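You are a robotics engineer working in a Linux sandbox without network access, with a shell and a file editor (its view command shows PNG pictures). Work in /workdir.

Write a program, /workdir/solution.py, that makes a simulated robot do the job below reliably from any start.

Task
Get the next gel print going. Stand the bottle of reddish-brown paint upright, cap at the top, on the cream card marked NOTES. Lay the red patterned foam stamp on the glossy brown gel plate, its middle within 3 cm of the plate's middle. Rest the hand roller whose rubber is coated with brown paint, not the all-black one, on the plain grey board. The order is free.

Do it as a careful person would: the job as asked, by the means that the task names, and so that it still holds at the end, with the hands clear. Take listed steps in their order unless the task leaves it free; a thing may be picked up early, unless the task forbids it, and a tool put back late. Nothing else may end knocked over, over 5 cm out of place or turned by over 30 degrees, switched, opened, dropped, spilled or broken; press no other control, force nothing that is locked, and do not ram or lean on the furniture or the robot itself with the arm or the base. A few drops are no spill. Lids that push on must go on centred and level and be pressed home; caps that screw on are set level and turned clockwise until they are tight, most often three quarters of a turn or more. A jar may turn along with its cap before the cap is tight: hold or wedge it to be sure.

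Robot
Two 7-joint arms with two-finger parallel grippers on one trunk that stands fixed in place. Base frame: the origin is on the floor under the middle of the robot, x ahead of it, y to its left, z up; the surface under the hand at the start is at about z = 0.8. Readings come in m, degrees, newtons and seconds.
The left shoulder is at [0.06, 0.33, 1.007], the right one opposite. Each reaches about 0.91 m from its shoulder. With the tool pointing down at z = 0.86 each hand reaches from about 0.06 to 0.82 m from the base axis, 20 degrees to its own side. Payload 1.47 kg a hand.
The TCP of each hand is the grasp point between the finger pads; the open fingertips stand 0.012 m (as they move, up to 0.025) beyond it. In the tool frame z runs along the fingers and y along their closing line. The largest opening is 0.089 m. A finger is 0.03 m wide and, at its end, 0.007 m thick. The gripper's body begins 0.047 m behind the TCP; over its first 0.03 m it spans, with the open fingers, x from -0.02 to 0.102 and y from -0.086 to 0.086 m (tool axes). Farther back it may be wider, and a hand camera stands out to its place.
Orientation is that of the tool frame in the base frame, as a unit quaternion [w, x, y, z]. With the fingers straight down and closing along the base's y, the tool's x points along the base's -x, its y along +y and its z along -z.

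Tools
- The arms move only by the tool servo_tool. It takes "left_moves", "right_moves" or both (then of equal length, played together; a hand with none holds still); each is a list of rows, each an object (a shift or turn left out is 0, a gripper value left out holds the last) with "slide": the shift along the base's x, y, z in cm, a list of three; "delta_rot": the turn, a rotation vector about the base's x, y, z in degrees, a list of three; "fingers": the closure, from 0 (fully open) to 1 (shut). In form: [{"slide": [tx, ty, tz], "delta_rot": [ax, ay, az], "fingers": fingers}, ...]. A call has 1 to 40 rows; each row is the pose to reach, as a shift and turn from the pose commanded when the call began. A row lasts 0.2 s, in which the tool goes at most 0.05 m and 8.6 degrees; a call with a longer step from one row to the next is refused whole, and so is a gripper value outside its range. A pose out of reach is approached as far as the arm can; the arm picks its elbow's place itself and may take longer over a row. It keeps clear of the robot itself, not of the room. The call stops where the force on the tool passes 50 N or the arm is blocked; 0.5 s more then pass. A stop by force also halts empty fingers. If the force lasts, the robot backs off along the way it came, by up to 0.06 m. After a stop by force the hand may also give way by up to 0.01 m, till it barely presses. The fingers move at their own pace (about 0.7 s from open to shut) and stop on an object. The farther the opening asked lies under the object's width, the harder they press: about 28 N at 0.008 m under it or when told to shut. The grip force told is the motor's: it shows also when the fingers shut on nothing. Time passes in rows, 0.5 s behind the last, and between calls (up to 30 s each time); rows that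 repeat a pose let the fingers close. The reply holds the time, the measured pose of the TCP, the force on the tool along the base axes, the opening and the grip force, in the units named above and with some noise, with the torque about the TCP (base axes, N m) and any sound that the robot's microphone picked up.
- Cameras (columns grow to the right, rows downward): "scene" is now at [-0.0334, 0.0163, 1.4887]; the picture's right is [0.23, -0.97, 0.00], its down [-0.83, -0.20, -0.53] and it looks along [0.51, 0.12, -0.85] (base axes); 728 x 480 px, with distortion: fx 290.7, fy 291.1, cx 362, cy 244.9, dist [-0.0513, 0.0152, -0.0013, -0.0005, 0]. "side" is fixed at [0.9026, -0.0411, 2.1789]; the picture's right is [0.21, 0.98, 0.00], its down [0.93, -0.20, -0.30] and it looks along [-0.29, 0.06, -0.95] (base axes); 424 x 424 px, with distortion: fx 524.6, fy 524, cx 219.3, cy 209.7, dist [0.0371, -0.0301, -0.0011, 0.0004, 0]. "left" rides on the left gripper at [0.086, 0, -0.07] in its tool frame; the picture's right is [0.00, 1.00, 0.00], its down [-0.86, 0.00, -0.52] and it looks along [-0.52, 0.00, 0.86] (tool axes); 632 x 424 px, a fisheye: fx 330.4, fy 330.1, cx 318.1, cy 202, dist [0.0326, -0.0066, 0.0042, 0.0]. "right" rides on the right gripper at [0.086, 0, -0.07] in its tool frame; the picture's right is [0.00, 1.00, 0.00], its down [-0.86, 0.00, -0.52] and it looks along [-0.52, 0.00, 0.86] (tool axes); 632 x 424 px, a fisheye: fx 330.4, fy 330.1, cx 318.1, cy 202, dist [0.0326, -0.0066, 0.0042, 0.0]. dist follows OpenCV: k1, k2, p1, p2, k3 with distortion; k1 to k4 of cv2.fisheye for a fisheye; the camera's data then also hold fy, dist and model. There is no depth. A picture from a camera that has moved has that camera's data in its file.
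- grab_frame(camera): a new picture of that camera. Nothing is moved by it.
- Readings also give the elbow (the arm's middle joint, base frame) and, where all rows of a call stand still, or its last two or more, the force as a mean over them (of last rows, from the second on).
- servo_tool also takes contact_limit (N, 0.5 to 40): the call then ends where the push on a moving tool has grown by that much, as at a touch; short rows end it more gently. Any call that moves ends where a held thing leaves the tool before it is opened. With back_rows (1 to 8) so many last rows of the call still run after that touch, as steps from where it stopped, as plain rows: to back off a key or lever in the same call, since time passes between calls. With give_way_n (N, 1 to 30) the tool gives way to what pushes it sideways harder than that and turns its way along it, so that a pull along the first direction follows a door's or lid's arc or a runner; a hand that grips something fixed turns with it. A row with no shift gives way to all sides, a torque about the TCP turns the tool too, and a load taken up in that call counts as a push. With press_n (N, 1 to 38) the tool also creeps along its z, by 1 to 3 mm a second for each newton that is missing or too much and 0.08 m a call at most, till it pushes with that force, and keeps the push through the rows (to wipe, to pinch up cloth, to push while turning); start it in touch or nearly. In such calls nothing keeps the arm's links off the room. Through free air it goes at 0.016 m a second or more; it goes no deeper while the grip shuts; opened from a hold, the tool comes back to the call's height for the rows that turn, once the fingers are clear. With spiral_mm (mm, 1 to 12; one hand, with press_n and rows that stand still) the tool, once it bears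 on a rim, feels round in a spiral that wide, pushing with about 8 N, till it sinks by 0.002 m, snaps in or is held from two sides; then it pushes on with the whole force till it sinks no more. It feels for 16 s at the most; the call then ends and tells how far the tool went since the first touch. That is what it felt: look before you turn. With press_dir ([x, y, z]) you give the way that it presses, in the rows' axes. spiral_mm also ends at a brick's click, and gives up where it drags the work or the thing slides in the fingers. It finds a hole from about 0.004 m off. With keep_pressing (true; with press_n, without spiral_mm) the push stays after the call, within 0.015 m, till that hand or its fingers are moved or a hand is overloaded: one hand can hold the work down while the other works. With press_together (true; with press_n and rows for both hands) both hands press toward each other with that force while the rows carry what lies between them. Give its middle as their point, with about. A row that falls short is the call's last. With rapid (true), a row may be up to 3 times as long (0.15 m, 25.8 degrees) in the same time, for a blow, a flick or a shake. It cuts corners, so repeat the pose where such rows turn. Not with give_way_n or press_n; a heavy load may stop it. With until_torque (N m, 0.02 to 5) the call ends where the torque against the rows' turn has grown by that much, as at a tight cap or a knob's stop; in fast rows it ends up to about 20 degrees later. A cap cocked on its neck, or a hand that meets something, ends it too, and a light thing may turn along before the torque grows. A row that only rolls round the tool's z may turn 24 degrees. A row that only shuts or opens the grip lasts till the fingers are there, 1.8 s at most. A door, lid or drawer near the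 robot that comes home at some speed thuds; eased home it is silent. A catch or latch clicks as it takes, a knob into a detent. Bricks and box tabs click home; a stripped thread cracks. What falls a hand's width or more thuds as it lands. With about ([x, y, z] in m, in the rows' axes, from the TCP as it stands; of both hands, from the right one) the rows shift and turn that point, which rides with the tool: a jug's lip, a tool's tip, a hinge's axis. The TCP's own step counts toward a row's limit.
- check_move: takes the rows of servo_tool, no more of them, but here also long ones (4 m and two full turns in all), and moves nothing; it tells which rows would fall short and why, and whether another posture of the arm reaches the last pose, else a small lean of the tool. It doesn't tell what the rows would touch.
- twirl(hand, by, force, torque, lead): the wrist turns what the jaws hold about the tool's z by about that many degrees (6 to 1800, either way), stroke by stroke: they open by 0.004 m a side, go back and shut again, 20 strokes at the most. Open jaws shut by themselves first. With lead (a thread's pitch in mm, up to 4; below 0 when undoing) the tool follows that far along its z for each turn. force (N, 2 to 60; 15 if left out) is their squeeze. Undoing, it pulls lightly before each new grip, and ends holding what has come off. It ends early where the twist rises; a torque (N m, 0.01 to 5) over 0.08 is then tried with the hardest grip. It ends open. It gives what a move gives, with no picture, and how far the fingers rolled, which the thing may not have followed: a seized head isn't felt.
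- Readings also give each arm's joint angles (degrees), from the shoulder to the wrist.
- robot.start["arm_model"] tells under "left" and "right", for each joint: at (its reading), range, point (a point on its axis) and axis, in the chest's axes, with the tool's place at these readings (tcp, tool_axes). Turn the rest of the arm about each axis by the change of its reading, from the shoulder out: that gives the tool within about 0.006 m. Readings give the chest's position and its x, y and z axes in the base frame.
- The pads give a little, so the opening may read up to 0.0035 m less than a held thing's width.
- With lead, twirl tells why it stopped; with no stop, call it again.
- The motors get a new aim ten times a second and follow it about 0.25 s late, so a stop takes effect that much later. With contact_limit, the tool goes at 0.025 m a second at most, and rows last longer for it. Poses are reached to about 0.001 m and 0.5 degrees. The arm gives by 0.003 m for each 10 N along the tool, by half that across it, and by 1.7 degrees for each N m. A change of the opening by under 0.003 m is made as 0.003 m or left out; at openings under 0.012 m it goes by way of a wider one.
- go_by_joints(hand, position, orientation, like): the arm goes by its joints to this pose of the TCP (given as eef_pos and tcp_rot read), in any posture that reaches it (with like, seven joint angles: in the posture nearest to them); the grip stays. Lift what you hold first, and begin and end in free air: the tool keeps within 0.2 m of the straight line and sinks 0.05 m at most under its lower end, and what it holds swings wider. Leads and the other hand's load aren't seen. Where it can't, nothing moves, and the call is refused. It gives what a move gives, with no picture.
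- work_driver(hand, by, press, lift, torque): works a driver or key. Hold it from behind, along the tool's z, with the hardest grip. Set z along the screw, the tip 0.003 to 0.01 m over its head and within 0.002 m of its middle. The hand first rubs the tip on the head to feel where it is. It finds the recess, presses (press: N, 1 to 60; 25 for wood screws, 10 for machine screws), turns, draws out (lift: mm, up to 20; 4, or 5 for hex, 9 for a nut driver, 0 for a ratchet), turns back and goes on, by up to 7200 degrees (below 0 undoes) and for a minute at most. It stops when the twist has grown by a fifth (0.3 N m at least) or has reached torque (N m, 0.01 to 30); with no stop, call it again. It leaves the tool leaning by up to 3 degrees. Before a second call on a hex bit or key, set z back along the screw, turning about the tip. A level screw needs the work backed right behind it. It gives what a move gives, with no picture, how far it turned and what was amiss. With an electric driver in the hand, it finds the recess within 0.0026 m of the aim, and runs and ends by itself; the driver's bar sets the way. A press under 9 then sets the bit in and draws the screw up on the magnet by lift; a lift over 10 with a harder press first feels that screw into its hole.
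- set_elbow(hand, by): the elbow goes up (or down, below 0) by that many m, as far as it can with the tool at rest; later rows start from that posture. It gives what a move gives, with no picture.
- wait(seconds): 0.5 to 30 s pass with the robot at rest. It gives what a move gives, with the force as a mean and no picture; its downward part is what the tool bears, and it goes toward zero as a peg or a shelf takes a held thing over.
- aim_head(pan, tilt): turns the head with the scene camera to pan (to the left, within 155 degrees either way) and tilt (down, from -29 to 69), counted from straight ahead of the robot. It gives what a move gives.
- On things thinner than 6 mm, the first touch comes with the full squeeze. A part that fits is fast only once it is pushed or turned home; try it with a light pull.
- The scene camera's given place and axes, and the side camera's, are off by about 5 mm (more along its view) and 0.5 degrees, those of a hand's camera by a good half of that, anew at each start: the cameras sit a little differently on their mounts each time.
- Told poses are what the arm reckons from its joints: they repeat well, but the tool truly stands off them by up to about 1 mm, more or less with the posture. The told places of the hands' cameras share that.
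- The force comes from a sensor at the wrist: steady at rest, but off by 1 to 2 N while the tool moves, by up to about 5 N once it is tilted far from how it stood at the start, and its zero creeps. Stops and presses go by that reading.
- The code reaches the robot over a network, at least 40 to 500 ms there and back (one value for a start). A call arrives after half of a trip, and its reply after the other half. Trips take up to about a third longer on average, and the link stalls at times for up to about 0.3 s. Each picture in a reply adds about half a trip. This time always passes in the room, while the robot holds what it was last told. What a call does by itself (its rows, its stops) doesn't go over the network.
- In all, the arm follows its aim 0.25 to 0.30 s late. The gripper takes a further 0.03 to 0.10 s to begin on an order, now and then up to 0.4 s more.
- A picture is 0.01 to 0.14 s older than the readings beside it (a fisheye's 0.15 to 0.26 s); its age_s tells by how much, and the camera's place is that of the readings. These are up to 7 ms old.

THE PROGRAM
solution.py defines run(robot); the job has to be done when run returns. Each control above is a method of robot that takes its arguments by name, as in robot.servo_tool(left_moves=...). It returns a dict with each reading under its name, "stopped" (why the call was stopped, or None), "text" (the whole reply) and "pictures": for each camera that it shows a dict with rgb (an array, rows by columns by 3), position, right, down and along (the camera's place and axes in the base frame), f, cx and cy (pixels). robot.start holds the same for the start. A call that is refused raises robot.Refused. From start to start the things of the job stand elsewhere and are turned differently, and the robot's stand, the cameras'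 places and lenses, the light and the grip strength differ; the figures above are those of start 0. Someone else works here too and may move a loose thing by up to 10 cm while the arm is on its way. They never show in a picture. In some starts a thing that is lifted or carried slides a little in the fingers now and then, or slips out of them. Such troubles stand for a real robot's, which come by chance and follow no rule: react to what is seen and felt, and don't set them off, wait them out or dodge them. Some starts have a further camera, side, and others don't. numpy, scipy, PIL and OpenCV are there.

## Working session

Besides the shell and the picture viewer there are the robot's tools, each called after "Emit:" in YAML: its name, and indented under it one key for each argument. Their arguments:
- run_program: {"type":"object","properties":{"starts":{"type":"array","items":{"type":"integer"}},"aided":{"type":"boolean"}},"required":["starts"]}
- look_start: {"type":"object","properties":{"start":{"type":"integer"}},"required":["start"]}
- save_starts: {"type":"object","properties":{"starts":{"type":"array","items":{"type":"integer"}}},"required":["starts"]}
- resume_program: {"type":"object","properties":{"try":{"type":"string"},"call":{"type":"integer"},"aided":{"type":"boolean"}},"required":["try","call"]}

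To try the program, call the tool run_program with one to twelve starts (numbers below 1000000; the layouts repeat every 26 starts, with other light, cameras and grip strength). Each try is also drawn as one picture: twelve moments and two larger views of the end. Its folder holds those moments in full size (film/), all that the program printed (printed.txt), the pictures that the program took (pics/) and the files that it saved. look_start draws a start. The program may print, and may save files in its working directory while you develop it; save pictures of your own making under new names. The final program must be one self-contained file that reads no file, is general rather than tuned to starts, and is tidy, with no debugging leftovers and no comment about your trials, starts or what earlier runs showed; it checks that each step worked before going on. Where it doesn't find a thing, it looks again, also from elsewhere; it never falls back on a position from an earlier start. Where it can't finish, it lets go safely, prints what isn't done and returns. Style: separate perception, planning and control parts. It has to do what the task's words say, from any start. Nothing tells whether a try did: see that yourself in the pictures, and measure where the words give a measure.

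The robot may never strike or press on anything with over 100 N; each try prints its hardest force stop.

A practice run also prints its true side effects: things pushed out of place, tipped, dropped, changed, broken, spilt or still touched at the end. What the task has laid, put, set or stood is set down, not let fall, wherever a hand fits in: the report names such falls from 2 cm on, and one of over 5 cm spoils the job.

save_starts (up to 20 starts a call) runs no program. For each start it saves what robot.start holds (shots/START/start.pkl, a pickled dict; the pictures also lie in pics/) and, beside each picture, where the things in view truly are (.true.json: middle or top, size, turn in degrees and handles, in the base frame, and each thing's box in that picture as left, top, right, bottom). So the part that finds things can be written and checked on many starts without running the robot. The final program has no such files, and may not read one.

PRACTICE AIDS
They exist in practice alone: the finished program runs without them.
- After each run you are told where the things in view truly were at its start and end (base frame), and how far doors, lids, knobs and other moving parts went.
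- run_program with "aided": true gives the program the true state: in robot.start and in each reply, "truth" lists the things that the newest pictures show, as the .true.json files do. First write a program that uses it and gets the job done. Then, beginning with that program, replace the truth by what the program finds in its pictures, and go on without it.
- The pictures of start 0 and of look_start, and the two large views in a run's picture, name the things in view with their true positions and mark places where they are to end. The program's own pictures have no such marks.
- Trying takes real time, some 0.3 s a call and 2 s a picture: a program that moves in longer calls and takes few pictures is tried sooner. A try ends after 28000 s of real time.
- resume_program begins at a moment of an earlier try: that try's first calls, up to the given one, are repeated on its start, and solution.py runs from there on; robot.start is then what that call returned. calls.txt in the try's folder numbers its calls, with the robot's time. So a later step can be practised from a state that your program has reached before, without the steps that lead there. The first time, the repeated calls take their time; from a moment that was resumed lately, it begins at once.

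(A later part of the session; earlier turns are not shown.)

View /workdir/runs/026_start115/film.png

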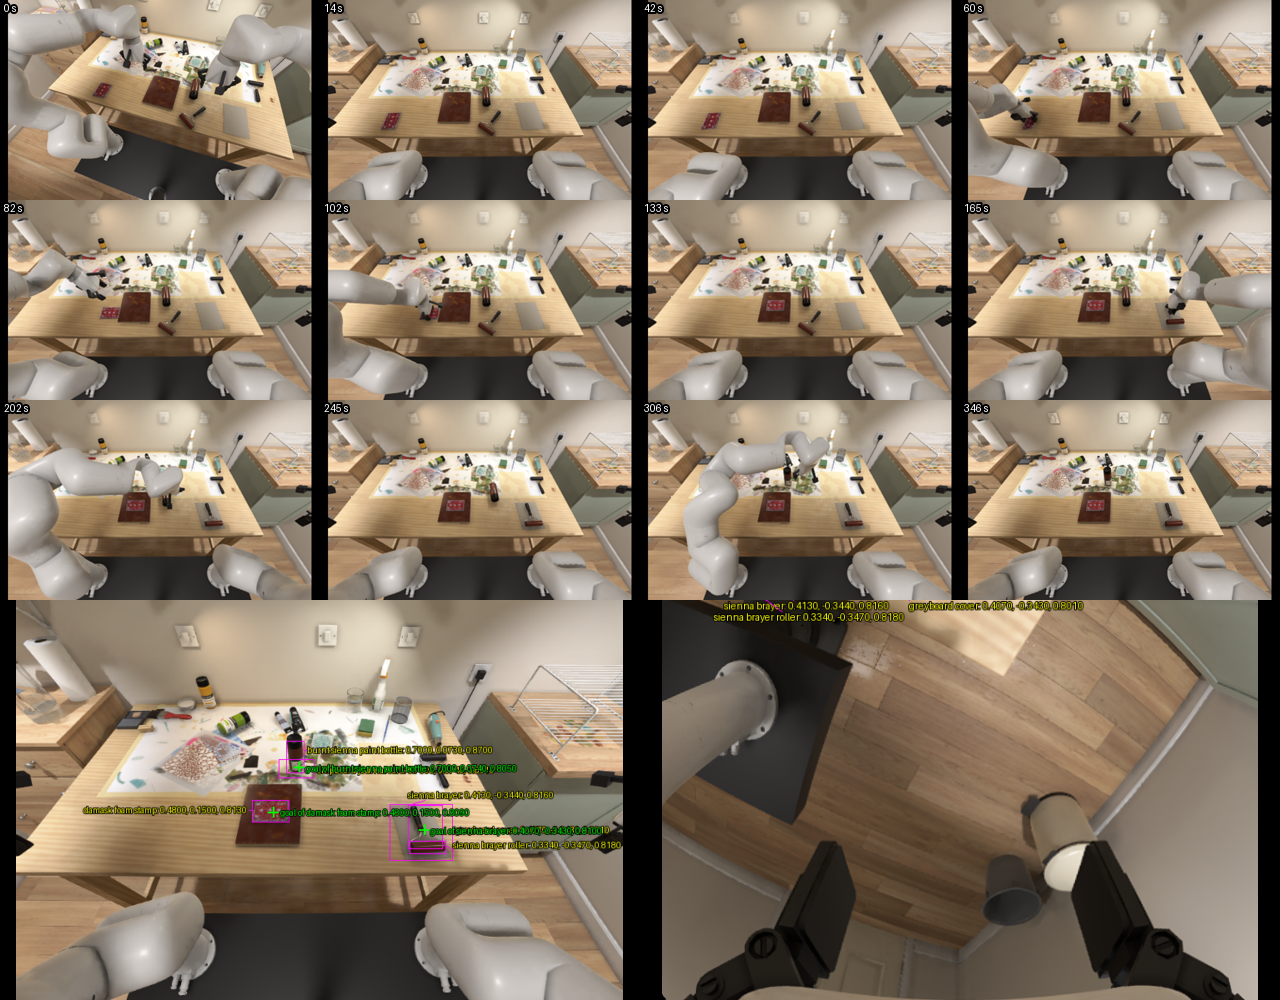

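Emit:
run_program:
  starts: [125,126,127,128,129,130,131,132,133,134,135,136]
  aided: false

```text
start 125: the program ran to its end; ended at 379 s after 183 calls; force stops 0; side effects: none; picture: runs/027_start125/film.png
truly, at the start (base frame, m): burnt sienna paint bottle middle [0.602, -0.16, 0.829], turned -90.0 degrees; chipboard journal card middle [0.842, 0.047, 0.801], turned 6.0 degrees; damask foam stamp middle [0.362, 0.407, 0.804], turned -32.0 degrees; gel plate face top [0.53, 0.05, 0.809], turned -90.0 degrees; sienna brayer middle [0.407, -0.149, 0.813], turned -122.0 degrees; greyboard cover middle [0.401, -0.423, 0.801], turned 116.0 degrees; gel printing plate middle [0.53, 0.05, 0.804], turned -90.0 degrees; spare black brayer middle [0.718, -0.59, 0.813], turned -87.0 degrees; burnt sienna paint bottle lid middle [0.53, -0.16, 0.829], turned to 0.0 degrees (shut 0.0, open 150.0); sienna brayer roller middle [0.475, -0.191, 0.816], turned to -2.5 degrees (shut 0.0, open 360.0)
truly, at the end (base frame, m): burnt sienna paint bottle middle [0.843, 0.045, 0.87], turned 78.0 degrees; chipboard journal card middle [0.842, 0.047, 0.801], turned 6.0 degrees; damask foam stamp middle [0.531, 0.052, 0.813], turned 0.0 degrees; gel plate face top [0.53, 0.05, 0.809], turned -90.0 degrees; sienna brayer middle [0.395, -0.427, 0.816], turned -64.0 degrees; greyboard cover middle [0.401, -0.423, 0.801], turned 116.0 degrees; sienna brayer roller middle [0.466, -0.392, 0.818], turned to -3.4 degrees (shut 0.0, open 360.0)
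truly, parts that move: burnt sienna paint bottle lid turns from 0 (shut) to 150 (open) degrees: 0 at the start, 0 to 0 on the way, -0 at the end; sienna brayer roller turns from 0 (shut) to 360 (open) degrees: -2.5 at the start, -3.4 to -2.2 on the way, -3.4 at the end; spare black brayer roller turns from 0 (shut) to 360 (open) degrees: 0 at the start, 0 to 0 on the way, 0 at the end; lime green paint bottle lid turns from 0 (shut) to 150 (open) degrees: 0 at the start, 0 to 0 on the way, 0 at the end; pewter grey paint tube lid turns from 0 (shut) to 150 (open) degrees: -0 at the start, -0 to -0 on the way, -0 at the end; turquoise paint tube lid turns from 0 (shut) to 150 (open) degrees: -0 at the start, -0 to -0 on the way, -0 at the end
Setback with the stamp: servo_tool was stopped in row 9 (left hand): the held thing left the tool; the commanded pose is now the measured one.
Setback with the stamp: the first finger met something on its way down.
Setback with the stamp: servo_tool was stopped in row 21 (left hand): the held thing left the tool; the commanded pose is now the measured one.
Done: stamp, roller and bottle are in their places.

start 126: the program ran to its end; ended at 282 s after 124 calls; force stops 0; side effects: none; picture: runs/027_start126/film.png
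truly, at the start (base frame, m): burnt sienna paint bottle middle [0.502, -0.06, 0.829], turned -90.0 degrees; chipboard journal card middle [0.715, 0.135, 0.801], turned 71.0 degrees; damask foam stamp middle [0.431, 0.421, 0.804], turned -18.0 degrees; gel plate face top [0.43, 0.15, 0.809], turned -90.0 degrees; sienna brayer middle [0.27, -0.05, 0.813], turned -90.0 degrees; greyboard cover middle [0.409, -0.266, 0.801], turned 91.0 degrees; burnt sienna paint bottle lid middle [0.43, -0.06, 0.829], turned to 0.0 degrees (shut 0.0, open 150.0); sienna brayer roller middle [0.35, -0.05, 0.816], turned to -2.6 degrees (shut 0.0, open 360.0); gel printing plate middle [0.43, 0.15, 0.804], turned -90.0 degrees; bottom tea-dyed page middle [0.66, -0.285, 0.8], its own corners [[0.517, -0.182, 0.8], [0.524, -0.398, 0.801], [0.803, -0.388, 0.8], [0.796, -0.172, 0.8]], 100% lying open; middle tea-dyed page middle [0.663, -0.289, 0.801], its own corners [[0.524, -0.18, 0.8], [0.523, -0.396, 0.801], [0.801, -0.398, 0.8], [0.803, -0.182, 0.801]], 100% lying open; top tea-dyed page middle [0.666, -0.293, 0.801], its own corners [[0.532, -0.178, 0.801], [0.521, -0.394, 0.801], [0.8, -0.408, 0.801], [0.811, -0.193, 0.801]], 100% lying open; small teal and brown print middle [0.743, 0.351, 0.8], its own corners [[0.66, 0.382, 0.8], [0.734, 0.263, 0.8], [0.826, 0.32, 0.801], [0.752, 0.439, 0.8]], 100% lying open; pebble stencil middle [0.708, 0.462, 0.801], its own corners [[0.647, 0.669, 0.8], [0.501, 0.402, 0.802], [0.768, 0.255, 0.803], [0.914, 0.523, 0.8]], 100% lying open; blue print middle [0.813, 0.404, 0.8], its own corners [[0.686, 0.387, 0.8], [0.777, 0.281, 0.801], [0.941, 0.421, 0.8], [0.85, 0.528, 0.8]], 100% lying open; spare black brayer middle [0.618, -0.49, 0.813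], turned -87.0 degrees
truly, at the end (base frame, m): burnt sienna paint bottle middle [0.715, 0.136, 0.87], turned 30.0 degrees; chipboard journal card middle [0.715, 0.135, 0.801], turned 71.0 degrees; damask foam stamp middle [0.431, 0.149, 0.813], turned 0.0 degrees; gel plate face top [0.43, 0.15, 0.809], turned -90.0 degrees; sienna brayer middle [0.422, -0.268, 0.816], turned 90.0 degrees; greyboard cover middle [0.409, -0.266, 0.801], turned 91.0 degrees
truly, parts that move: burnt sienna paint bottle lid turns from 0 (shut) to 150 (open) degrees: 0 at the start, 0 to 0 on the way, -0 at the end; sienna brayer roller turns from 0 (shut) to 360 (open) degrees: -2.6 at the start, -4.2 to -2.6 on the way, -3.5 at the end; spare black brayer roller turns from 0 (shut) to 360 (open) degrees: 0 at the start, 0 to 0 on the way, 0 at the end; lime green paint bottle lid turns from 0 (shut) to 150 (open) degrees: 0 at the start, 0 to 0 on the way, 0 at the end; pewter grey paint tube lid turns from 0 (shut) to 150 (open) degrees: -0 at the start, -0 to -0 on the way, -0 at the end
Done: stamp, roller and bottle are in their places.

start 127: the program ran to its end; ended at 299 s after 146 calls; force stops 0; side effects: none; picture: runs/027_start127/film.png
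truly, at the start (base frame, m): burnt sienna paint bottle middle [0.603, -0.06, 0.829], turned -90.0 degrees; chipboard journal card middle [0.778, 0.158, 0.801], turned -82.0 degrees; damask foam stamp middle [0.405, 0.371, 0.804], turned -128.0 degrees; gel plate face top [0.53, 0.15, 0.809], turned -90.0 degrees; sienna brayer middle [0.37, -0.05, 0.813], turned -90.0 degrees; greyboard cover middle [0.401, -0.286, 0.801], turned 106.0 degrees; burnt sienna paint bottle lid middle [0.53, -0.06, 0.829], turned to 0.0 degrees (shut 0.0, open 150.0); sienna brayer roller middle [0.45, -0.05, 0.816], turned to -2.6 degrees (shut 0.0, open 360.0); gel printing plate middle [0.53, 0.15, 0.804], turned -90.0 degrees; bottom tea-dyed page middle [0.76, -0.285, 0.8], its own corners [[0.617, -0.182, 0.8], [0.624, -0.398, 0.801], [0.903, -0.388, 0.8], [0.896, -0.172, 0.8]], 100% lying open; middle tea-dyed page middle [0.763, -0.289, 0.801], its own corners [[0.624, -0.18, 0.8], [0.623, -0.396, 0.801], [0.902, -0.398, 0.8], [0.903, -0.182, 0.801]], 100% lying open; top tea-dyed page middle [0.766, -0.293, 0.801], its own corners [[0.632, -0.178, 0.801], [0.621, -0.394, 0.801], [0.9, -0.408, 0.801], [0.911, -0.192, 0.801]], 100% lying open
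truly, at the end (base frame, m): burnt sienna paint bottle middle [0.779, 0.158, 0.87], turned 45.0 degrees; chipboard journal card middle [0.778, 0.158, 0.801], turned -82.0 degrees; damask foam stamp middle [0.53, 0.15, 0.813], turned -180.0 degrees; gel plate face top [0.53, 0.15, 0.809], turned -90.0 degrees; sienna brayer middle [0.399, -0.286, 0.816], turned -74.0 degrees; greyboard cover middle [0.401, -0.286, 0.801], turned 106.0 degrees
truly, parts that move: burnt sienna paint bottle lid turns from 0 (shut) to 150 (open) degrees: 0 at the start, 0 to 0 on the way, -0 at the end; sienna brayer roller turns from 0 (shut) to 360 (open) degrees: -2.6 at the start, -5.1 to -2.6 on the way, -4.5 at the end; spare black brayer roller turns from 0 (shut) to 360 (open) degrees: 0 at the start, 0 to 0 on the way, 0 at the end; lime green paint bottle lid turns from 0 (shut) to 150 (open) degrees: 0 at the start, 0 to 0 on the way, 0 at the end; pewter grey paint tube lid turns from 0 (shut) to 150 (open) degrees: -0 at the start, -0 to -0 on the way, -0 at the end
Setback with the stamp: the second finger did not get down beside the stamp.
Done: stamp, roller and bottle are in their places.

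start 128: the program ran to its end; ended at 359 s after 145 calls; force stops 0; side effects: none; picture: runs/027_start128/film.png
truly, at the start (base frame, m): burnt sienna paint bottle middle [0.552, -0.16, 0.829], turned -90.0 degrees; chipboard journal card middle [0.755, 0.096, 0.801], turned -22.0 degrees; damask foam stamp middle [0.449, 0.359, 0.804], turned 83.0 degrees; gel plate face top [0.48, 0.05, 0.809], turned -90.0 degrees; sienna brayer middle [0.372, -0.125, 0.813], turned 87.0 degrees; greyboard cover middle [0.392, -0.426, 0.801], turned -49.0 degrees; gel printing plate middle [0.48, 0.05, 0.804], turned -90.0 degrees; burnt sienna paint bottle lid middle [0.48, -0.16, 0.829], turned to 0.0 degrees (shut 0.0, open 150.0); sienna brayer roller middle [0.293, -0.12, 0.816], turned to -2.5 degrees (shut 0.0, open 360.0); small teal and brown print middle [0.793, 0.251, 0.8], its own corners [[0.71, 0.282, 0.8], [0.784, 0.163, 0.8], [0.876, 0.22, 0.801], [0.802, 0.339, 0.8]], 100% lying open; bottom tea-dyed page middle [0.71, -0.385, 0.8], its own corners [[0.567, -0.282, 0.8], [0.574, -0.498, 0.801], [0.853, -0.488, 0.8], [0.846, -0.272, 0.8]], 100% lying open; middle tea-dyed page middle [0.713, -0.389, 0.801], its own corners [[0.574, -0.28, 0.8], [0.572, -0.496, 0.801], [0.851, -0.498, 0.8], [0.853, -0.282, 0.801]], 100% lying open; top tea-dyed page middle [0.716, -0.393, 0.801], its own corners [[0.582, -0.278, 0.801], [0.571, -0.494, 0.801], [0.85, -0.508, 0.801], [0.861, -0.293, 0.801]], 100% lying open; pebble stencil middle [0.757, 0.362, 0.801], its own corners [[0.697, 0.569, 0.8], [0.551, 0.302, 0.802], [0.818, 0.155, 0.803], [0.964, 0.423, 0.8]], 100% lying open
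truly, at the end (base frame, m): burnt sienna paint bottle middle [0.764, 0.093, 0.87], turned 34.0 degrees; chipboard journal card middle [0.755, 0.096, 0.801], turned -22.0 degrees; damask foam stamp middle [0.48, 0.049, 0.813], turned 0.0 degrees; gel plate face top [0.48, 0.05, 0.809], turned -90.0 degrees; sienna brayer middle [0.388, -0.43, 0.816], turned -49.0 degrees; greyboard cover middle [0.392, -0.426, 0.801], turned -49.0 degrees; sienna brayer roller middle [0.448, -0.378, 0.818], turned to -5.4 degrees (shut 0.0, open 360.0)
truly, parts that move: burnt sienna paint bottle lid turns from 0 (shut) to 150 (open) degrees: 0 at the start, 0 to 0 on the way, -0 at the end; sienna brayer roller turns from 0 (shut) to 360 (open) degrees: -2.5 at the start, -5.4 to -2.5 on the way, -5.4 at the end; spare black brayer roller turns from 0 (shut) to 360 (open) degrees: 0 at the start, 0 to 0 on the way, 0 at the end; lime green paint bottle lid turns from 0 (shut) to 150 (open) degrees: 0 at the start, 0 to 0 on the way, 0 at the end; pewter grey paint tube lid turns from 0 (shut) to 150 (open) degrees: -0 at the start, -0 to -0 on the way, -0 at the end
Setback with the stamp: servo_tool was stopped in row 30 (left hand): the held thing left the tool; the commanded pose is now the measured one.
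Setback with the bottle: the left arm fell short of its aim.
Done: stamp, roller and bottle are in their places.

start 129: the program ran to its end; ended at 284 s after 123 calls; force stops 0; side effects: none; picture: runs/027_start129/film.png
truly, at the start (base frame, m): burnt sienna paint bottle middle [0.602, -0.11, 0.829], turned -90.0 degrees; chipboard journal card middle [0.758, 0.14, 0.801], turned -159.0 degrees; damask foam stamp middle [0.51, 0.336, 0.804], turned -43.0 degrees; gel plate face top [0.53, 0.1, 0.809], turned -90.0 degrees; sienna brayer middle [0.37, -0.1, 0.813], turned -90.0 degrees; greyboard cover middle [0.457, -0.367, 0.801], turned -9.0 degrees; sienna brayer roller middle [0.45, -0.1, 0.816], turned to -2.6 degrees (shut 0.0, open 360.0); burnt sienna paint bottle lid middle [0.53, -0.11, 0.829], turned to 0.0 degrees (shut 0.0, open 150.0); gel printing plate middle [0.53, 0.1, 0.804], turned -90.0 degrees
truly, at the end (base frame, m): burnt sienna paint bottle middle [0.758, 0.138, 0.87], turned 30.0 degrees; chipboard journal card middle [0.758, 0.14, 0.801], turned -159.0 degrees; damask foam stamp middle [0.53, 0.099, 0.813], turned 0.0 degrees; gel plate face top [0.53, 0.1, 0.809], turned -90.0 degrees; sienna brayer middle [0.459, -0.36, 0.816], turned 171.0 degrees; greyboard cover middle [0.457, -0.367, 0.801], turned -9.0 degrees; sienna brayer roller middle [0.447, -0.438, 0.818], turned to -4.1 degrees (shut 0.0, open 360.0)
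truly, parts that move: sienna brayer roller turns from 0 (shut) to 360 (open) degrees: -2.6 at the start, -4.1 to -2.4 on the way, -4.1 at the end; burnt sienna paint bottle lid turns from 0 (shut) to 150 (open) degrees: 0 at the start, 0 to 0 on the way, -0 at the end; spare black brayer roller turns from 0 (shut) to 360 (open) degrees: 0 at the start, 0 to 0 on the way, 0 at the end; lime green paint bottle lid turns from 0 (shut) to 150 (open) degrees: 0 at the start, 0 to 0 on the way, 0 at the end
Done: stamp, roller and bottle are in their places.

start 130: the program ran to its end; ended at 279 s after 121 calls; force stops 0; side effects: none; picture: runs/027_start130/film.png
truly, at the start (base frame, m): burnt sienna paint bottle middle [0.553, -0.06, 0.829], turned -90.0 degrees; chipboard journal card middle [0.776, 0.104, 0.801], turned 148.0 degrees; damask foam stamp middle [0.431, 0.454, 0.804], turned 95.0 degrees; gel plate face top [0.48, 0.15, 0.809], turned -90.0 degrees; sienna brayer middle [0.32, -0.05, 0.813], turned -90.0 degrees; greyboard cover middle [0.411, -0.247, 0.801], turned 13.0 degrees; sienna brayer roller middle [0.4, -0.05, 0.816], turned to -2.6 degrees (shut 0.0, open 360.0); burnt sienna paint bottle lid middle [0.48, -0.06, 0.829], turned to 0.0 degrees (shut 0.0, open 150.0); gel printing plate middle [0.48, 0.15, 0.804], turned -90.0 degrees
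truly, at the end (base frame, m): burnt sienna paint bottle middle [0.777, 0.101, 0.87], turned 45.0 degrees; chipboard journal card middle [0.776, 0.104, 0.801], turned 148.0 degrees; damask foam stamp middle [0.48, 0.148, 0.813], turned 0.0 degrees; gel plate face top [0.48, 0.15, 0.809], turned -90.0 degrees; sienna brayer middle [0.409, -0.238, 0.816], turned -166.0 degrees; greyboard cover middle [0.411, -0.247, 0.801], turned 13.0 degrees
truly, parts that move: sienna brayer roller turns from 0 (shut) to 360 (open) degrees: -2.6 at the start, -4.9 to -2.6 on the way, -4.9 at the end; burnt sienna paint bottle lid turns from 0 (shut) to 150 (open) degrees: 0 at the start, 0 to 0 on the way, -0 at the end; spare black brayer roller turns from 0 (shut) to 360 (open) degrees: 0 at the start, 0 to 0 on the way, 0 at the end; pewter grey paint tube lid turns from 0 (shut) to 150 (open) degrees: -0 at the start, -0 to -0 on the way, -0 at the end; lime green paint bottle lid turns from 0 (shut) to 150 (open) degrees: 0 at the start, 0 to 0 on the way, 0 at the end; turquoise paint tube lid turns from 0 (shut) to 150 (open) degrees: -0 at the start, -0 to -0 on the way, -0 at the end
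Done: stamp, roller and bottle are in their places.

start 131: the program ran to its end; ended at 278 s after 124 calls; force stops 0; side effects: none; picture: runs/027_start131/film.png
truly, at the start (base frame, m): burnt sienna paint bottle middle [0.602, -0.11, 0.829], turned -90.0 degrees; chipboard journal card middle [0.802, 0.107, 0.801], turned -28.0 degrees; damask foam stamp middle [0.399, 0.396, 0.804], turned 106.0 degrees; gel plate face top [0.53, 0.1, 0.809], turned -90.0 degrees; sienna brayer middle [0.37, -0.1, 0.813], turned -90.0 degrees; greyboard cover middle [0.415, -0.286, 0.801], turned -62.0 degrees; gel printing plate middle [0.53, 0.1, 0.804], turned -90.0 degrees; sienna brayer roller middle [0.45, -0.1, 0.816], turned to -2.6 degrees (shut 0.0, open 360.0); burnt sienna paint bottle lid middle [0.53, -0.11, 0.829], turned to 0.0 degrees (shut 0.0, open 150.0)
truly, at the end (base frame, m): burnt sienna paint bottle middle [0.804, 0.105, 0.87], turned 45.0 degrees; chipboard journal card middle [0.802, 0.107, 0.801], turned -28.0 degrees; damask foam stamp middle [0.53, 0.101, 0.813], turned 0.0 degrees; gel plate face top [0.53, 0.1, 0.809], turned -90.0 degrees; sienna brayer middle [0.413, -0.288, 0.816], turned -60.0 degrees; greyboard cover middle [0.415, -0.286, 0.801], turned -62.0 degrees
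truly, parts that move: sienna brayer roller turns from 0 (shut) to 360 (open) degrees: -2.6 at the start, -5.9 to -2.6 on the way, -5.9 at the end; burnt sienna paint bottle lid turns from 0 (shut) to 150 (open) degrees: 0 at the start, 0 to 0 on the way, -0 at the end; lime green paint bottle lid turns from 0 (shut) to 150 (open) degrees: 0 at the start, 0 to 0 on the way, 0 at the end; spare black brayer roller turns from 0 (shut) to 360 (open) degrees: 0 at the start, 0 to 0 on the way, 0 at the end; pewter grey paint tube lid turns from 0 (shut) to 150 (open) degrees: -0 at the start, -0 to -0 on the way, -0 at the end
Done: stamp, roller and bottle are in their places.

start 132: the program ran to its end; ended at 261 s after 124 calls; force stops 0; side effects: none; picture: runs/027_start132/film.png
truly, at the start (base frame, m): burnt sienna paint bottle middle [0.602, -0.11, 0.829], turned -90.0 degrees; chipboard journal card middle [0.857, 0.066, 0.801], turned 58.0 degrees; damask foam stamp middle [0.433, 0.358, 0.804], turned -146.0 degrees; gel plate face top [0.53, 0.1, 0.809], turned -90.0 degrees; sienna brayer middle [0.388, -0.145, 0.813], turned -132.0 degrees; greyboard cover middle [0.456, -0.346, 0.801], turned -94.0 degrees; sienna brayer roller middle [0.447, -0.198, 0.816], turned to -2.5 degrees (shut 0.0, open 360.0); burnt sienna paint bottle lid middle [0.53, -0.11, 0.829], turned to 0.0 degrees (shut 0.0, open 150.0); gel printing plate middle [0.53, 0.1, 0.804], turned -90.0 degrees; bottom tea-dyed page middle [0.76, -0.335, 0.8], its own corners [[0.617, -0.232, 0.8], [0.624, -0.448, 0.801], [0.903, -0.438, 0.8], [0.896, -0.222, 0.8]], 100% lying open; middle tea-dyed page middle [0.763, -0.339, 0.801], its own corners [[0.624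, -0.23, 0.8], [0.622, -0.446, 0.801], [0.901, -0.448, 0.8], [0.903, -0.232, 0.801]], 100% lying open; top tea-dyed page middle [0.766, -0.343, 0.801], its own corners [[0.632, -0.228, 0.801], [0.621, -0.444, 0.801], [0.9, -0.458, 0.801], [0.911, -0.243, 0.801]], 100% lying open
truly, at the end (base frame, m): burnt sienna paint bottle middle [0.858, 0.065, 0.87], turned 90.0 degrees; chipboard journal card middle [0.857, 0.066, 0.801], turned 58.0 degrees; damask foam stamp middle [0.531, 0.099, 0.813], turned -180.0 degrees; gel plate face top [0.53, 0.1, 0.809], turned -90.0 degrees; sienna brayer middle [0.449, -0.346, 0.816], turned -95.0 degrees; greyboard cover middle [0.456, -0.346, 0.801], turned -94.0 degrees
truly, parts that move: sienna brayer roller turns from 0 (shut) to 360 (open) degrees: -2.5 at the start, -5.6 to -2.5 on the way, -5.6 at the end; burnt sienna paint bottle lid turns from 0 (shut) to 150 (open) degrees: 0 at the start, 0 to 0 on the way, -0 at the end; spare black brayer roller turns from 0 (shut) to 360 (open) degrees: 0 at the start, 0 to 0 on the way, 0 at the end; pewter grey paint tube lid turns from 0 (shut) to 150 (open) degrees: -0 at the start, -0 to -0 on the way, -0 at the end; lime green paint bottle lid turns from 0 (shut) to 150 (open) degrees: 0 at the start, 0 to 0 on the way, 0 at the end; turquoise paint tube lid turns from 0 (shut) to 150 (open) degrees: -0 at the start, -0 to -0 on the way, -0 at the end
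Done: stamp, roller and bottle are in their places.

start 133: the program ran to its end; ended at 255 s after 114 calls; force stops 0; side effects: none; picture: runs/027_start133/film.png
truly, at the start (base frame, m): burnt sienna paint bottle middle [0.552, -0.06, 0.829], turned -90.0 degrees; chipboard journal card middle [0.752, 0.133, 0.801], turned -108.0 degrees; damask foam stamp middle [0.328, 0.484, 0.804], turned 87.0 degrees; gel plate face top [0.48, 0.15, 0.809], turned -90.0 degrees; sienna brayer middle [0.369, -0.08, 0.813], turned -46.0 degrees; greyboard cover middle [0.406, -0.311, 0.801], turned -122.0 degrees; gel printing plate middle [0.48, 0.15, 0.804], turned -90.0 degrees; burnt sienna paint bottle lid middle [0.48, -0.06, 0.829], turned to 0.0 degrees (shut 0.0, open 150.0); sienna brayer roller middle [0.426, -0.024, 0.816], turned to -2.5 degrees (shut 0.0, open 360.0); small teal and brown print middle [0.793, 0.351, 0.8], its own corners [[0.71, 0.382, 0.8], [0.784, 0.263, 0.8], [0.876, 0.32, 0.801], [0.802, 0.439, 0.8]], 100% lying open; pebble stencil middle [0.758, 0.462, 0.801], its own corners [[0.697, 0.669, 0.8], [0.551, 0.402, 0.802], [0.818, 0.255, 0.803], [0.964, 0.523, 0.8]], 100% lying open
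truly, at the end (base frame, m): burnt sienna paint bottle middle [0.754, 0.132, 0.87], turned 30.0 degrees; chipboard journal card middle [0.752, 0.133, 0.801], turned -108.0 degrees; damask foam stamp middle [0.48, 0.152, 0.813], turned 0.0 degrees; gel plate face top [0.48, 0.15, 0.809], turned -90.0 degrees; sienna brayer middle [0.398, -0.305, 0.816], turned -122.0 degrees; greyboard cover middle [0.406, -0.311, 0.801], turned -122.0 degrees; sienna brayer roller middle [0.465, -0.348, 0.818], turned to -5.0 degrees (shut 0.0, open 360.0)
truly, parts that move: burnt sienna paint bottle lid turns from 0 (shut) to 150 (open) degrees: 0 at the start, 0 to 0 on the way, -0 at the end; sienna brayer roller turns from 0 (shut) to 360 (open) degrees: -2.5 at the start, -5.6 to -2.5 on the way, -5 at the end; spare black brayer roller turns from 0 (shut) to 360 (open) degrees: 0 at the start, 0 to 0 on the way, 0 at the end; lime green paint bottle lid turns from 0 (shut) to 150 (open) degrees: 0 at the start, 0 to 0 on the way, 0 at the end; pewter grey paint tube lid turns from 0 (shut) to 150 (open) degrees: -0 at the start, -0 to -0 on the way, -0 at the end
Done: stamp, roller and bottle are in their places.

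start 134: the program ran to its end; ended at 310 s after 128 calls; force stops 0; side effects: none; picture: runs/027_start134/film.png
truly, at the start (base frame, m): burnt sienna paint bottle middle [0.552, -0.06, 0.829], turned -90.0 degrees; chipboard journal card middle [0.794, 0.094, 0.801], turned 5.0 degrees; damask foam stamp middle [0.448, 0.378, 0.804], turned 80.0 degrees; gel plate face top [0.48, 0.15, 0.809], turned -90.0 degrees; sienna brayer middle [0.32, -0.05, 0.814], turned -90.0 degrees; greyboard cover middle [0.369, -0.184, 0.801], turned -16.0 degrees; burnt sienna paint bottle lid middle [0.48, -0.06, 0.829], turned to 0.0 degrees (shut 0.0, open 150.0); gel printing plate middle [0.48, 0.15, 0.804], turned -90.0 degrees; sienna brayer roller middle [0.4, -0.05, 0.817], turned to -2.6 degrees (shut 0.0, open 360.0); bottom tea-dyed page middle [0.71, -0.285, 0.8], its own corners [[0.567, -0.182, 0.8], [0.574, -0.398, 0.801], [0.853, -0.388, 0.8], [0.846, -0.172, 0.8]], 100% lying open; middle tea-dyed page middle [0.713, -0.289, 0.801], its own corners [[0.574, -0.18, 0.8], [0.573, -0.396, 0.801], [0.851, -0.398, 0.8], [0.853, -0.182, 0.801]], 100% lying open; top tea-dyed page middle [0.716, -0.293, 0.801], its own corners [[0.582, -0.178, 0.801], [0.571, -0.394, 0.801], [0.85, -0.408, 0.801], [0.861, -0.193, 0.801]], 100% lying open; small teal and brown print middle [0.793, 0.351, 0.8], its own corners [[0.71, 0.382, 0.8], [0.784, 0.263, 0.8], [0.876, 0.32, 0.801], [0.802, 0.439, 0.8]], 100% lying open; wave foam stamp middle [0.855, -0.031, 0.803], turned -99.0 degrees; pebble stencil middle [0.758, 0.462, 0.801], its own corners [[0.697, 0.669, 0.8], [0.551, 0.402, 0.802], [0.818, 0.255, 0.803], [0.964, 0.523, 0.8]], 100% lying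 open
truly, at the end (base frame, m): burnt sienna paint bottle middle [0.794, 0.094, 0.87], turned 45.0 degrees; chipboard journal card middle [0.794, 0.094, 0.801], turned 5.0 degrees; damask foam stamp middle [0.48, 0.15, 0.813], turned 0.0 degrees; gel plate face top [0.48, 0.15, 0.809], turned -90.0 degrees; sienna brayer middle [0.368, -0.189, 0.816], turned -16.0 degrees; greyboard cover middle [0.369, -0.184, 0.801], turned -16.0 degrees
truly, parts that move: burnt sienna paint bottle lid turns from 0 (shut) to 150 (open) degrees: 0 at the start, 0 to 0 on the way, -0 at the end; sienna brayer roller turns from 0 (shut) to 360 (open) degrees: -2.6 at the start, -3.4 to -1.9 on the way, -3.4 at the end; pewter grey paint tube lid turns from 0 (shut) to 150 (open) degrees: -0 at the start, -0 to -0 on the way, -0 at the end; turquoise paint tube lid turns from 0 (shut) to 150 (open) degrees: -0 at the start, -0 to -0 on the way, -0 at the end; lime green paint bottle lid turns from 0 (shut) to 150 (open) degrees: 0 at the start, 0 to 0 on the way, 0 at the end; spare black brayer roller turns from 0 (shut) to 360 (open) degrees: 0 at the start, 0 to 0 on the way, 0 at the end
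Done: stamp, roller and bottle are in their places.

start 135: the program ran to its end; ended at 345 s after 154 calls; force stops 0; side effects: none; picture: runs/027_start135/film.png
truly, at the start (base frame, m): burnt sienna paint bottle middle [0.552, -0.06, 0.829], turned -90.0 degrees; chipboard journal card middle [0.764, 0.179, 0.801], turned -18.0 degrees; damask foam stamp middle [0.455, 0.558, 0.804], turned -50.0 degrees; gel plate face top [0.48, 0.15, 0.809], turned -90.0 degrees; sienna brayer middle [0.372, -0.056, 0.813], turned 72.0 degrees; greyboard cover middle [0.39, -0.236, 0.801], turned -158.0 degrees; burnt sienna paint bottle lid middle [0.48, -0.06, 0.829], turned to 0.0 degrees (shut 0.0, open 150.0); gel printing plate middle [0.48, 0.15, 0.804], turned -90.0 degrees; sienna brayer roller middle [0.296, -0.032, 0.816], turned to -2.5 degrees (shut 0.0, open 360.0); pebble stencil middle [0.758, 0.462, 0.801], its own corners [[0.697, 0.669, 0.8], [0.551, 0.402, 0.802], [0.818, 0.255, 0.803], [0.964, 0.523, 0.8]], 100% lying open; small teal and brown print middle [0.793, 0.351, 0.8], its own corners [[0.71, 0.382, 0.8], [0.784, 0.263, 0.8], [0.876, 0.32, 0.801], [0.802, 0.439, 0.8]], 100% lying open
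truly, at the end (base frame, m): burnt sienna paint bottle middle [0.756, 0.171, 0.87], turned 30.0 degrees; chipboard journal card middle [0.764, 0.179, 0.801], turned -18.0 degrees; damask foam stamp middle [0.481, 0.152, 0.813], turned -180.0 degrees; gel plate face top [0.48, 0.15, 0.809], turned -90.0 degrees; sienna brayer middle [0.392, -0.241, 0.816], turned 21.0 degrees; greyboard cover middle [0.39, -0.236, 0.801], turned -158.0 degrees
truly, parts that move: burnt sienna paint bottle lid turns from 0 (shut) to 150 (open) degrees: 0 at the start, 0 to 0 on the way, -0 at the end; sienna brayer roller turns from 0 (shut) to 360 (open) degrees: -2.5 at the start, -5.6 to -2.5 on the way, -5.6 at the end; spare black brayer roller turns from 0 (shut) to 360 (open) degrees: 0 at the start, 0 to 0 on the way, 0 at the end; lime green paint bottle lid turns from 0 (shut) to 150 (open) degrees: 0 at the start, 0 to 0 on the way, 0 at the end; pewter grey paint tube lid turns from 0 (shut) to 150 (open) degrees: -0 at the start, -0 to -0 on the way, -0 at the end
Setback with the stamp: servo_tool was stopped in row 11 (left hand): the held thing left the tool; the commanded pose is now the measured one.
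Done: stamp, roller and bottle are in their places.

start 136: the program ran to its end; ended at 314 s after 123 calls; force stops 0; side effects: none; picture: runs/027_start136/film.png
truly, at the start (base frame, m): burnt sienna paint bottle middle [0.602, -0.06, 0.829], turned -90.0 degrees; chipboard journal card middle [0.756, -0.04, 0.801], turned -61.0 degrees; damask foam stamp middle [0.515, 0.51, 0.804], turned -29.0 degrees; gel plate face top [0.53, 0.15, 0.809], turned -90.0 degrees; sienna brayer middle [0.412, -0.088, 0.813], turned -19.0 degrees; greyboard cover middle [0.43, -0.333, 0.801], turned -118.0 degrees; gel printing plate middle [0.53, 0.15, 0.804], turned -90.0 degrees; sienna brayer roller middle [0.438, -0.013, 0.816], turned to -2.5 degrees (shut 0.0, open 360.0); spare black brayer middle [0.718, -0.49, 0.813], turned -87.0 degrees; burnt sienna paint bottle lid middle [0.53, -0.06, 0.829], turned to 0.0 degrees (shut 0.0, open 150.0)
truly, at the end (base frame, m): burnt sienna paint bottle middle [0.757, -0.041, 0.87], turned 45.0 degrees; chipboard journal card middle [0.756, -0.04, 0.801], turned -61.0 degrees; damask foam stamp middle [0.53, 0.149, 0.813], turned 0.0 degrees; gel plate face top [0.53, 0.15, 0.809], turned -90.0 degrees; sienna brayer middle [0.423, -0.329, 0.816], turned -119.0 degrees; greyboard cover middle [0.43, -0.333, 0.801], turned -118.0 degrees
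truly, parts that move: sienna brayer roller turns from 0 (shut) to 360 (open) degrees: -2.5 at the start, -5.1 to -1.4 on the way, -5.1 at the end; burnt sienna paint bottle lid turns from 0 (shut) to 150 (open) degrees: 0 at the start, 0 to 0 on the way, -0 at the end; spare black brayer roller turns from 0 (shut) to 360 (open) degrees: 0 at the start, 0 to 0 on the way, 0 at the end
Done: stamp, roller and bottle are in their places.
```

View /workdir/runs/027_start128/film.png

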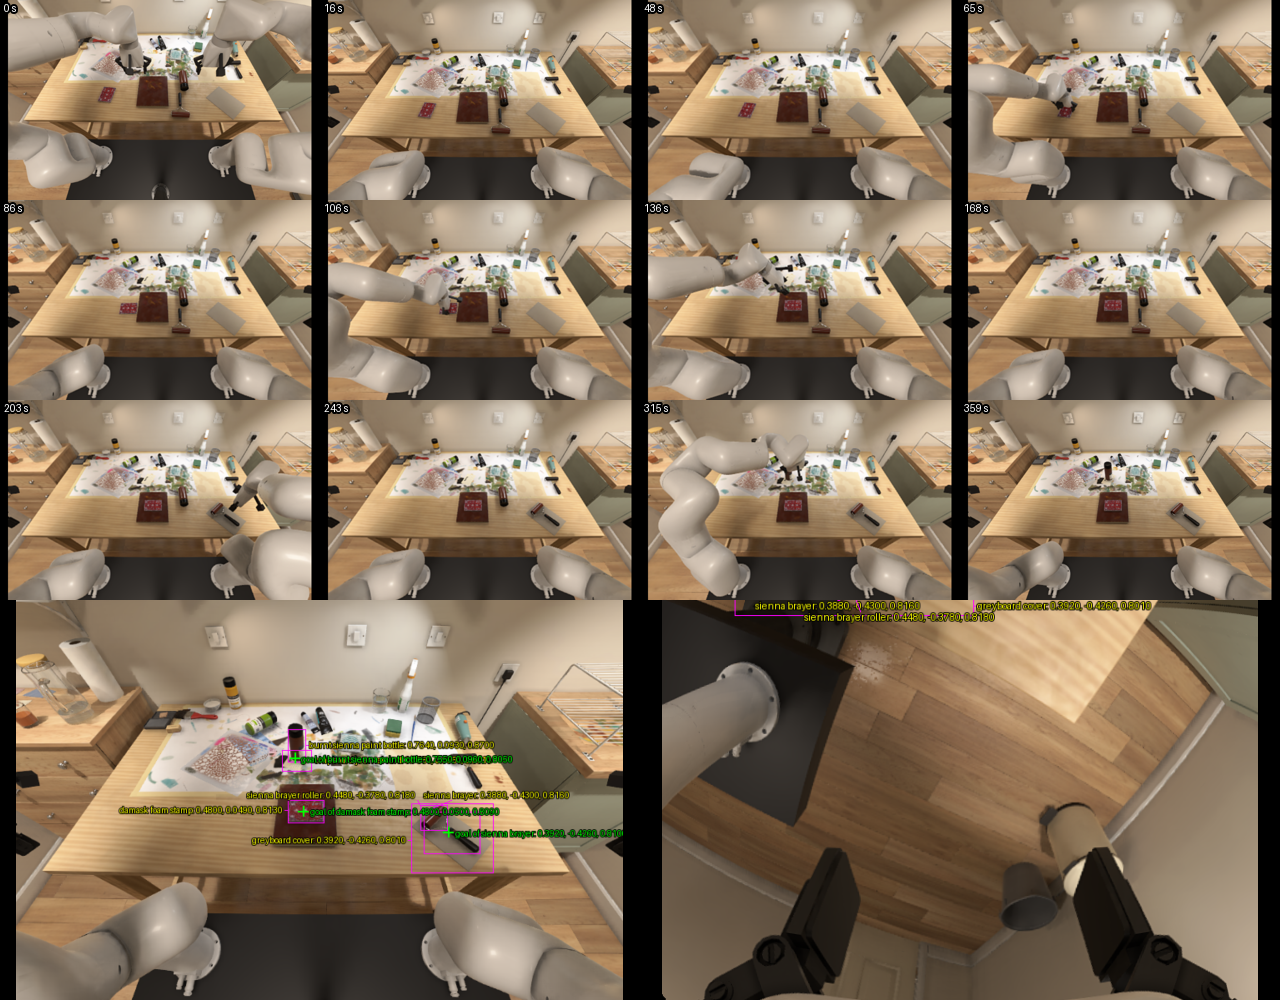

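```bash
cd /workdir && cmp solution.py runs/027_start135/solution.py && cmp solution.py runs/026_start113/solution.py && echo same; grep -n -E "open\(|pickle|truth|\.json|start [0-9]|TODO|debug" solution.py; awk 'length>120' solution.py; sed -n 1,30p solution.py; ls runs/027_start135/pics | tail -4; ls runs/027_start128/pics | tail -8; tail -32 runs/027_start128/calls.txt | tr '\n' ';'; cat runs/02[67]*/printed.txt | sed -E 's/row [0-9]+/row N/' | sort | uniq -c
```

```text
same
"""Set up a gel print: foam stamp onto the gel plate, brown roller onto the grey board,
paint bottle upright onto the NOTES card.

Parts: geometry and models, perception, planning, control, and the job that joins them.
Lengths are in metres, angles in degrees, and places in the robot's base frame.
"""
import copy
import itertools
import math
from contextlib import contextmanager, suppress
from dataclasses import dataclass, replace

import cv2
import numpy as np
from scipy.optimize import minimize
from scipy.spatial.transform import Rotation

# ======================================================================================
# Geometry and models
# ======================================================================================

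X, Y, Z = np.eye(3)
TABLE_Z = 0.8
WORK_AREA = (0.15, 1.05, -0.80, 0.85)   # x from, x to, y from, y to


def unit(v):
    return v / (np.linalg.norm(v, axis=-1, keepdims=True) + 1e-12)


185_right.json
185_right.png
188_right.json
188_right.png
167_left.json
167_left.png
170_left.json
170_left.png
175_right.json
175_right.png
178_right.json
178_right.png
114 284.5 s wait;115 284.8 s grab_frame;116 291.8 s servo_tool;117 294.7 s servo_tool;118 296.1 s servo_tool;119 298.4 s servo_tool;120 299.5 s servo_tool;121 304.6 s servo_tool;122 309.4 s go_by_joints;123 315.3 s servo_tool;124 316.6 s wait;125 317.0 s grab_frame;126 322.9 s servo_tool;127 324.3 s wait;128 324.6 s grab_frame;129 331.4 s servo_tool;130 332.8 s wait;131 333.1 s grab_frame;132 338.0 s servo_tool;133 339.4 s wait;134 339.7 s grab_frame;135 341.3 s servo_tool;136 342.7 s wait;137 343.0 s grab_frame;138 348.6 s servo_tool;139 351.3 s servo_tool;140 352.6 s wait;141 352.9 s grab_frame;142 354.6 s servo_tool;143 356.0 s wait;144 356.3 s grab_frame;145 359.2 s servo_tool;     24 Done: stamp, roller and bottle are in their places.
      1 Setback with the bottle: servo_tool was stopped in row N (left hand): the held thing left the tool; the commanded pose is now the measured one.
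      1 Setback with the bottle: the left arm fell short of its aim.
      6 Setback with the stamp: servo_tool was stopped in row N (left hand): the held thing left the tool; the commanded pose is now the measured one.
      3 Setback with the stamp: the first finger met something on its way down.
      2 Setback with the stamp: the second finger did not get down beside the stamp.
```

```bash
cd /workdir && ls runs/027_start135/pics/*.png | tail -8 && python - <<'EOF'
from PIL import Image
import glob
fs=sorted(glob.glob('runs/027_start135/pics/*.png'))[-6:-4]
ims=[Image.open(f).convert('RGB') for f in fs]
o=Image.new('RGB',(sum(i.width for i in ims),max(i.height for i in ims)))
x=0
for i in ims: o.paste(i,(x,0)); x+=i.width
o.save('view/end135.png')
EOF
```

```text
runs/027_start135/pics/154_left.png
runs/027_start135/pics/167_left.png
runs/027_start135/pics/170_left.png
runs/027_start135/pics/174_left.png
runs/027_start135/pics/177_left.png
runs/027_start135/pics/180_left.png
runs/027_start135/pics/185_right.png
runs/027_start135/pics/188_right.png
```

View /workdir/view/end135.png

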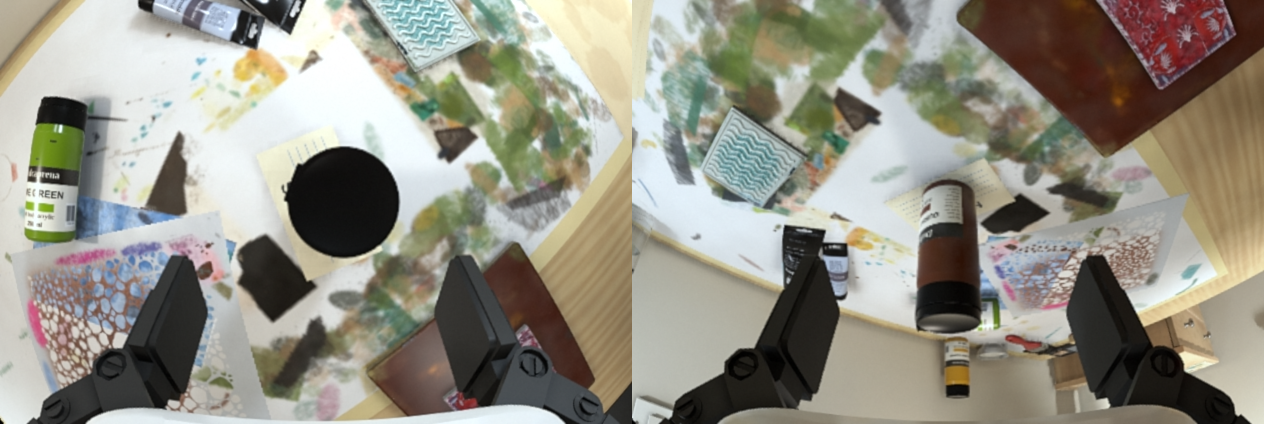

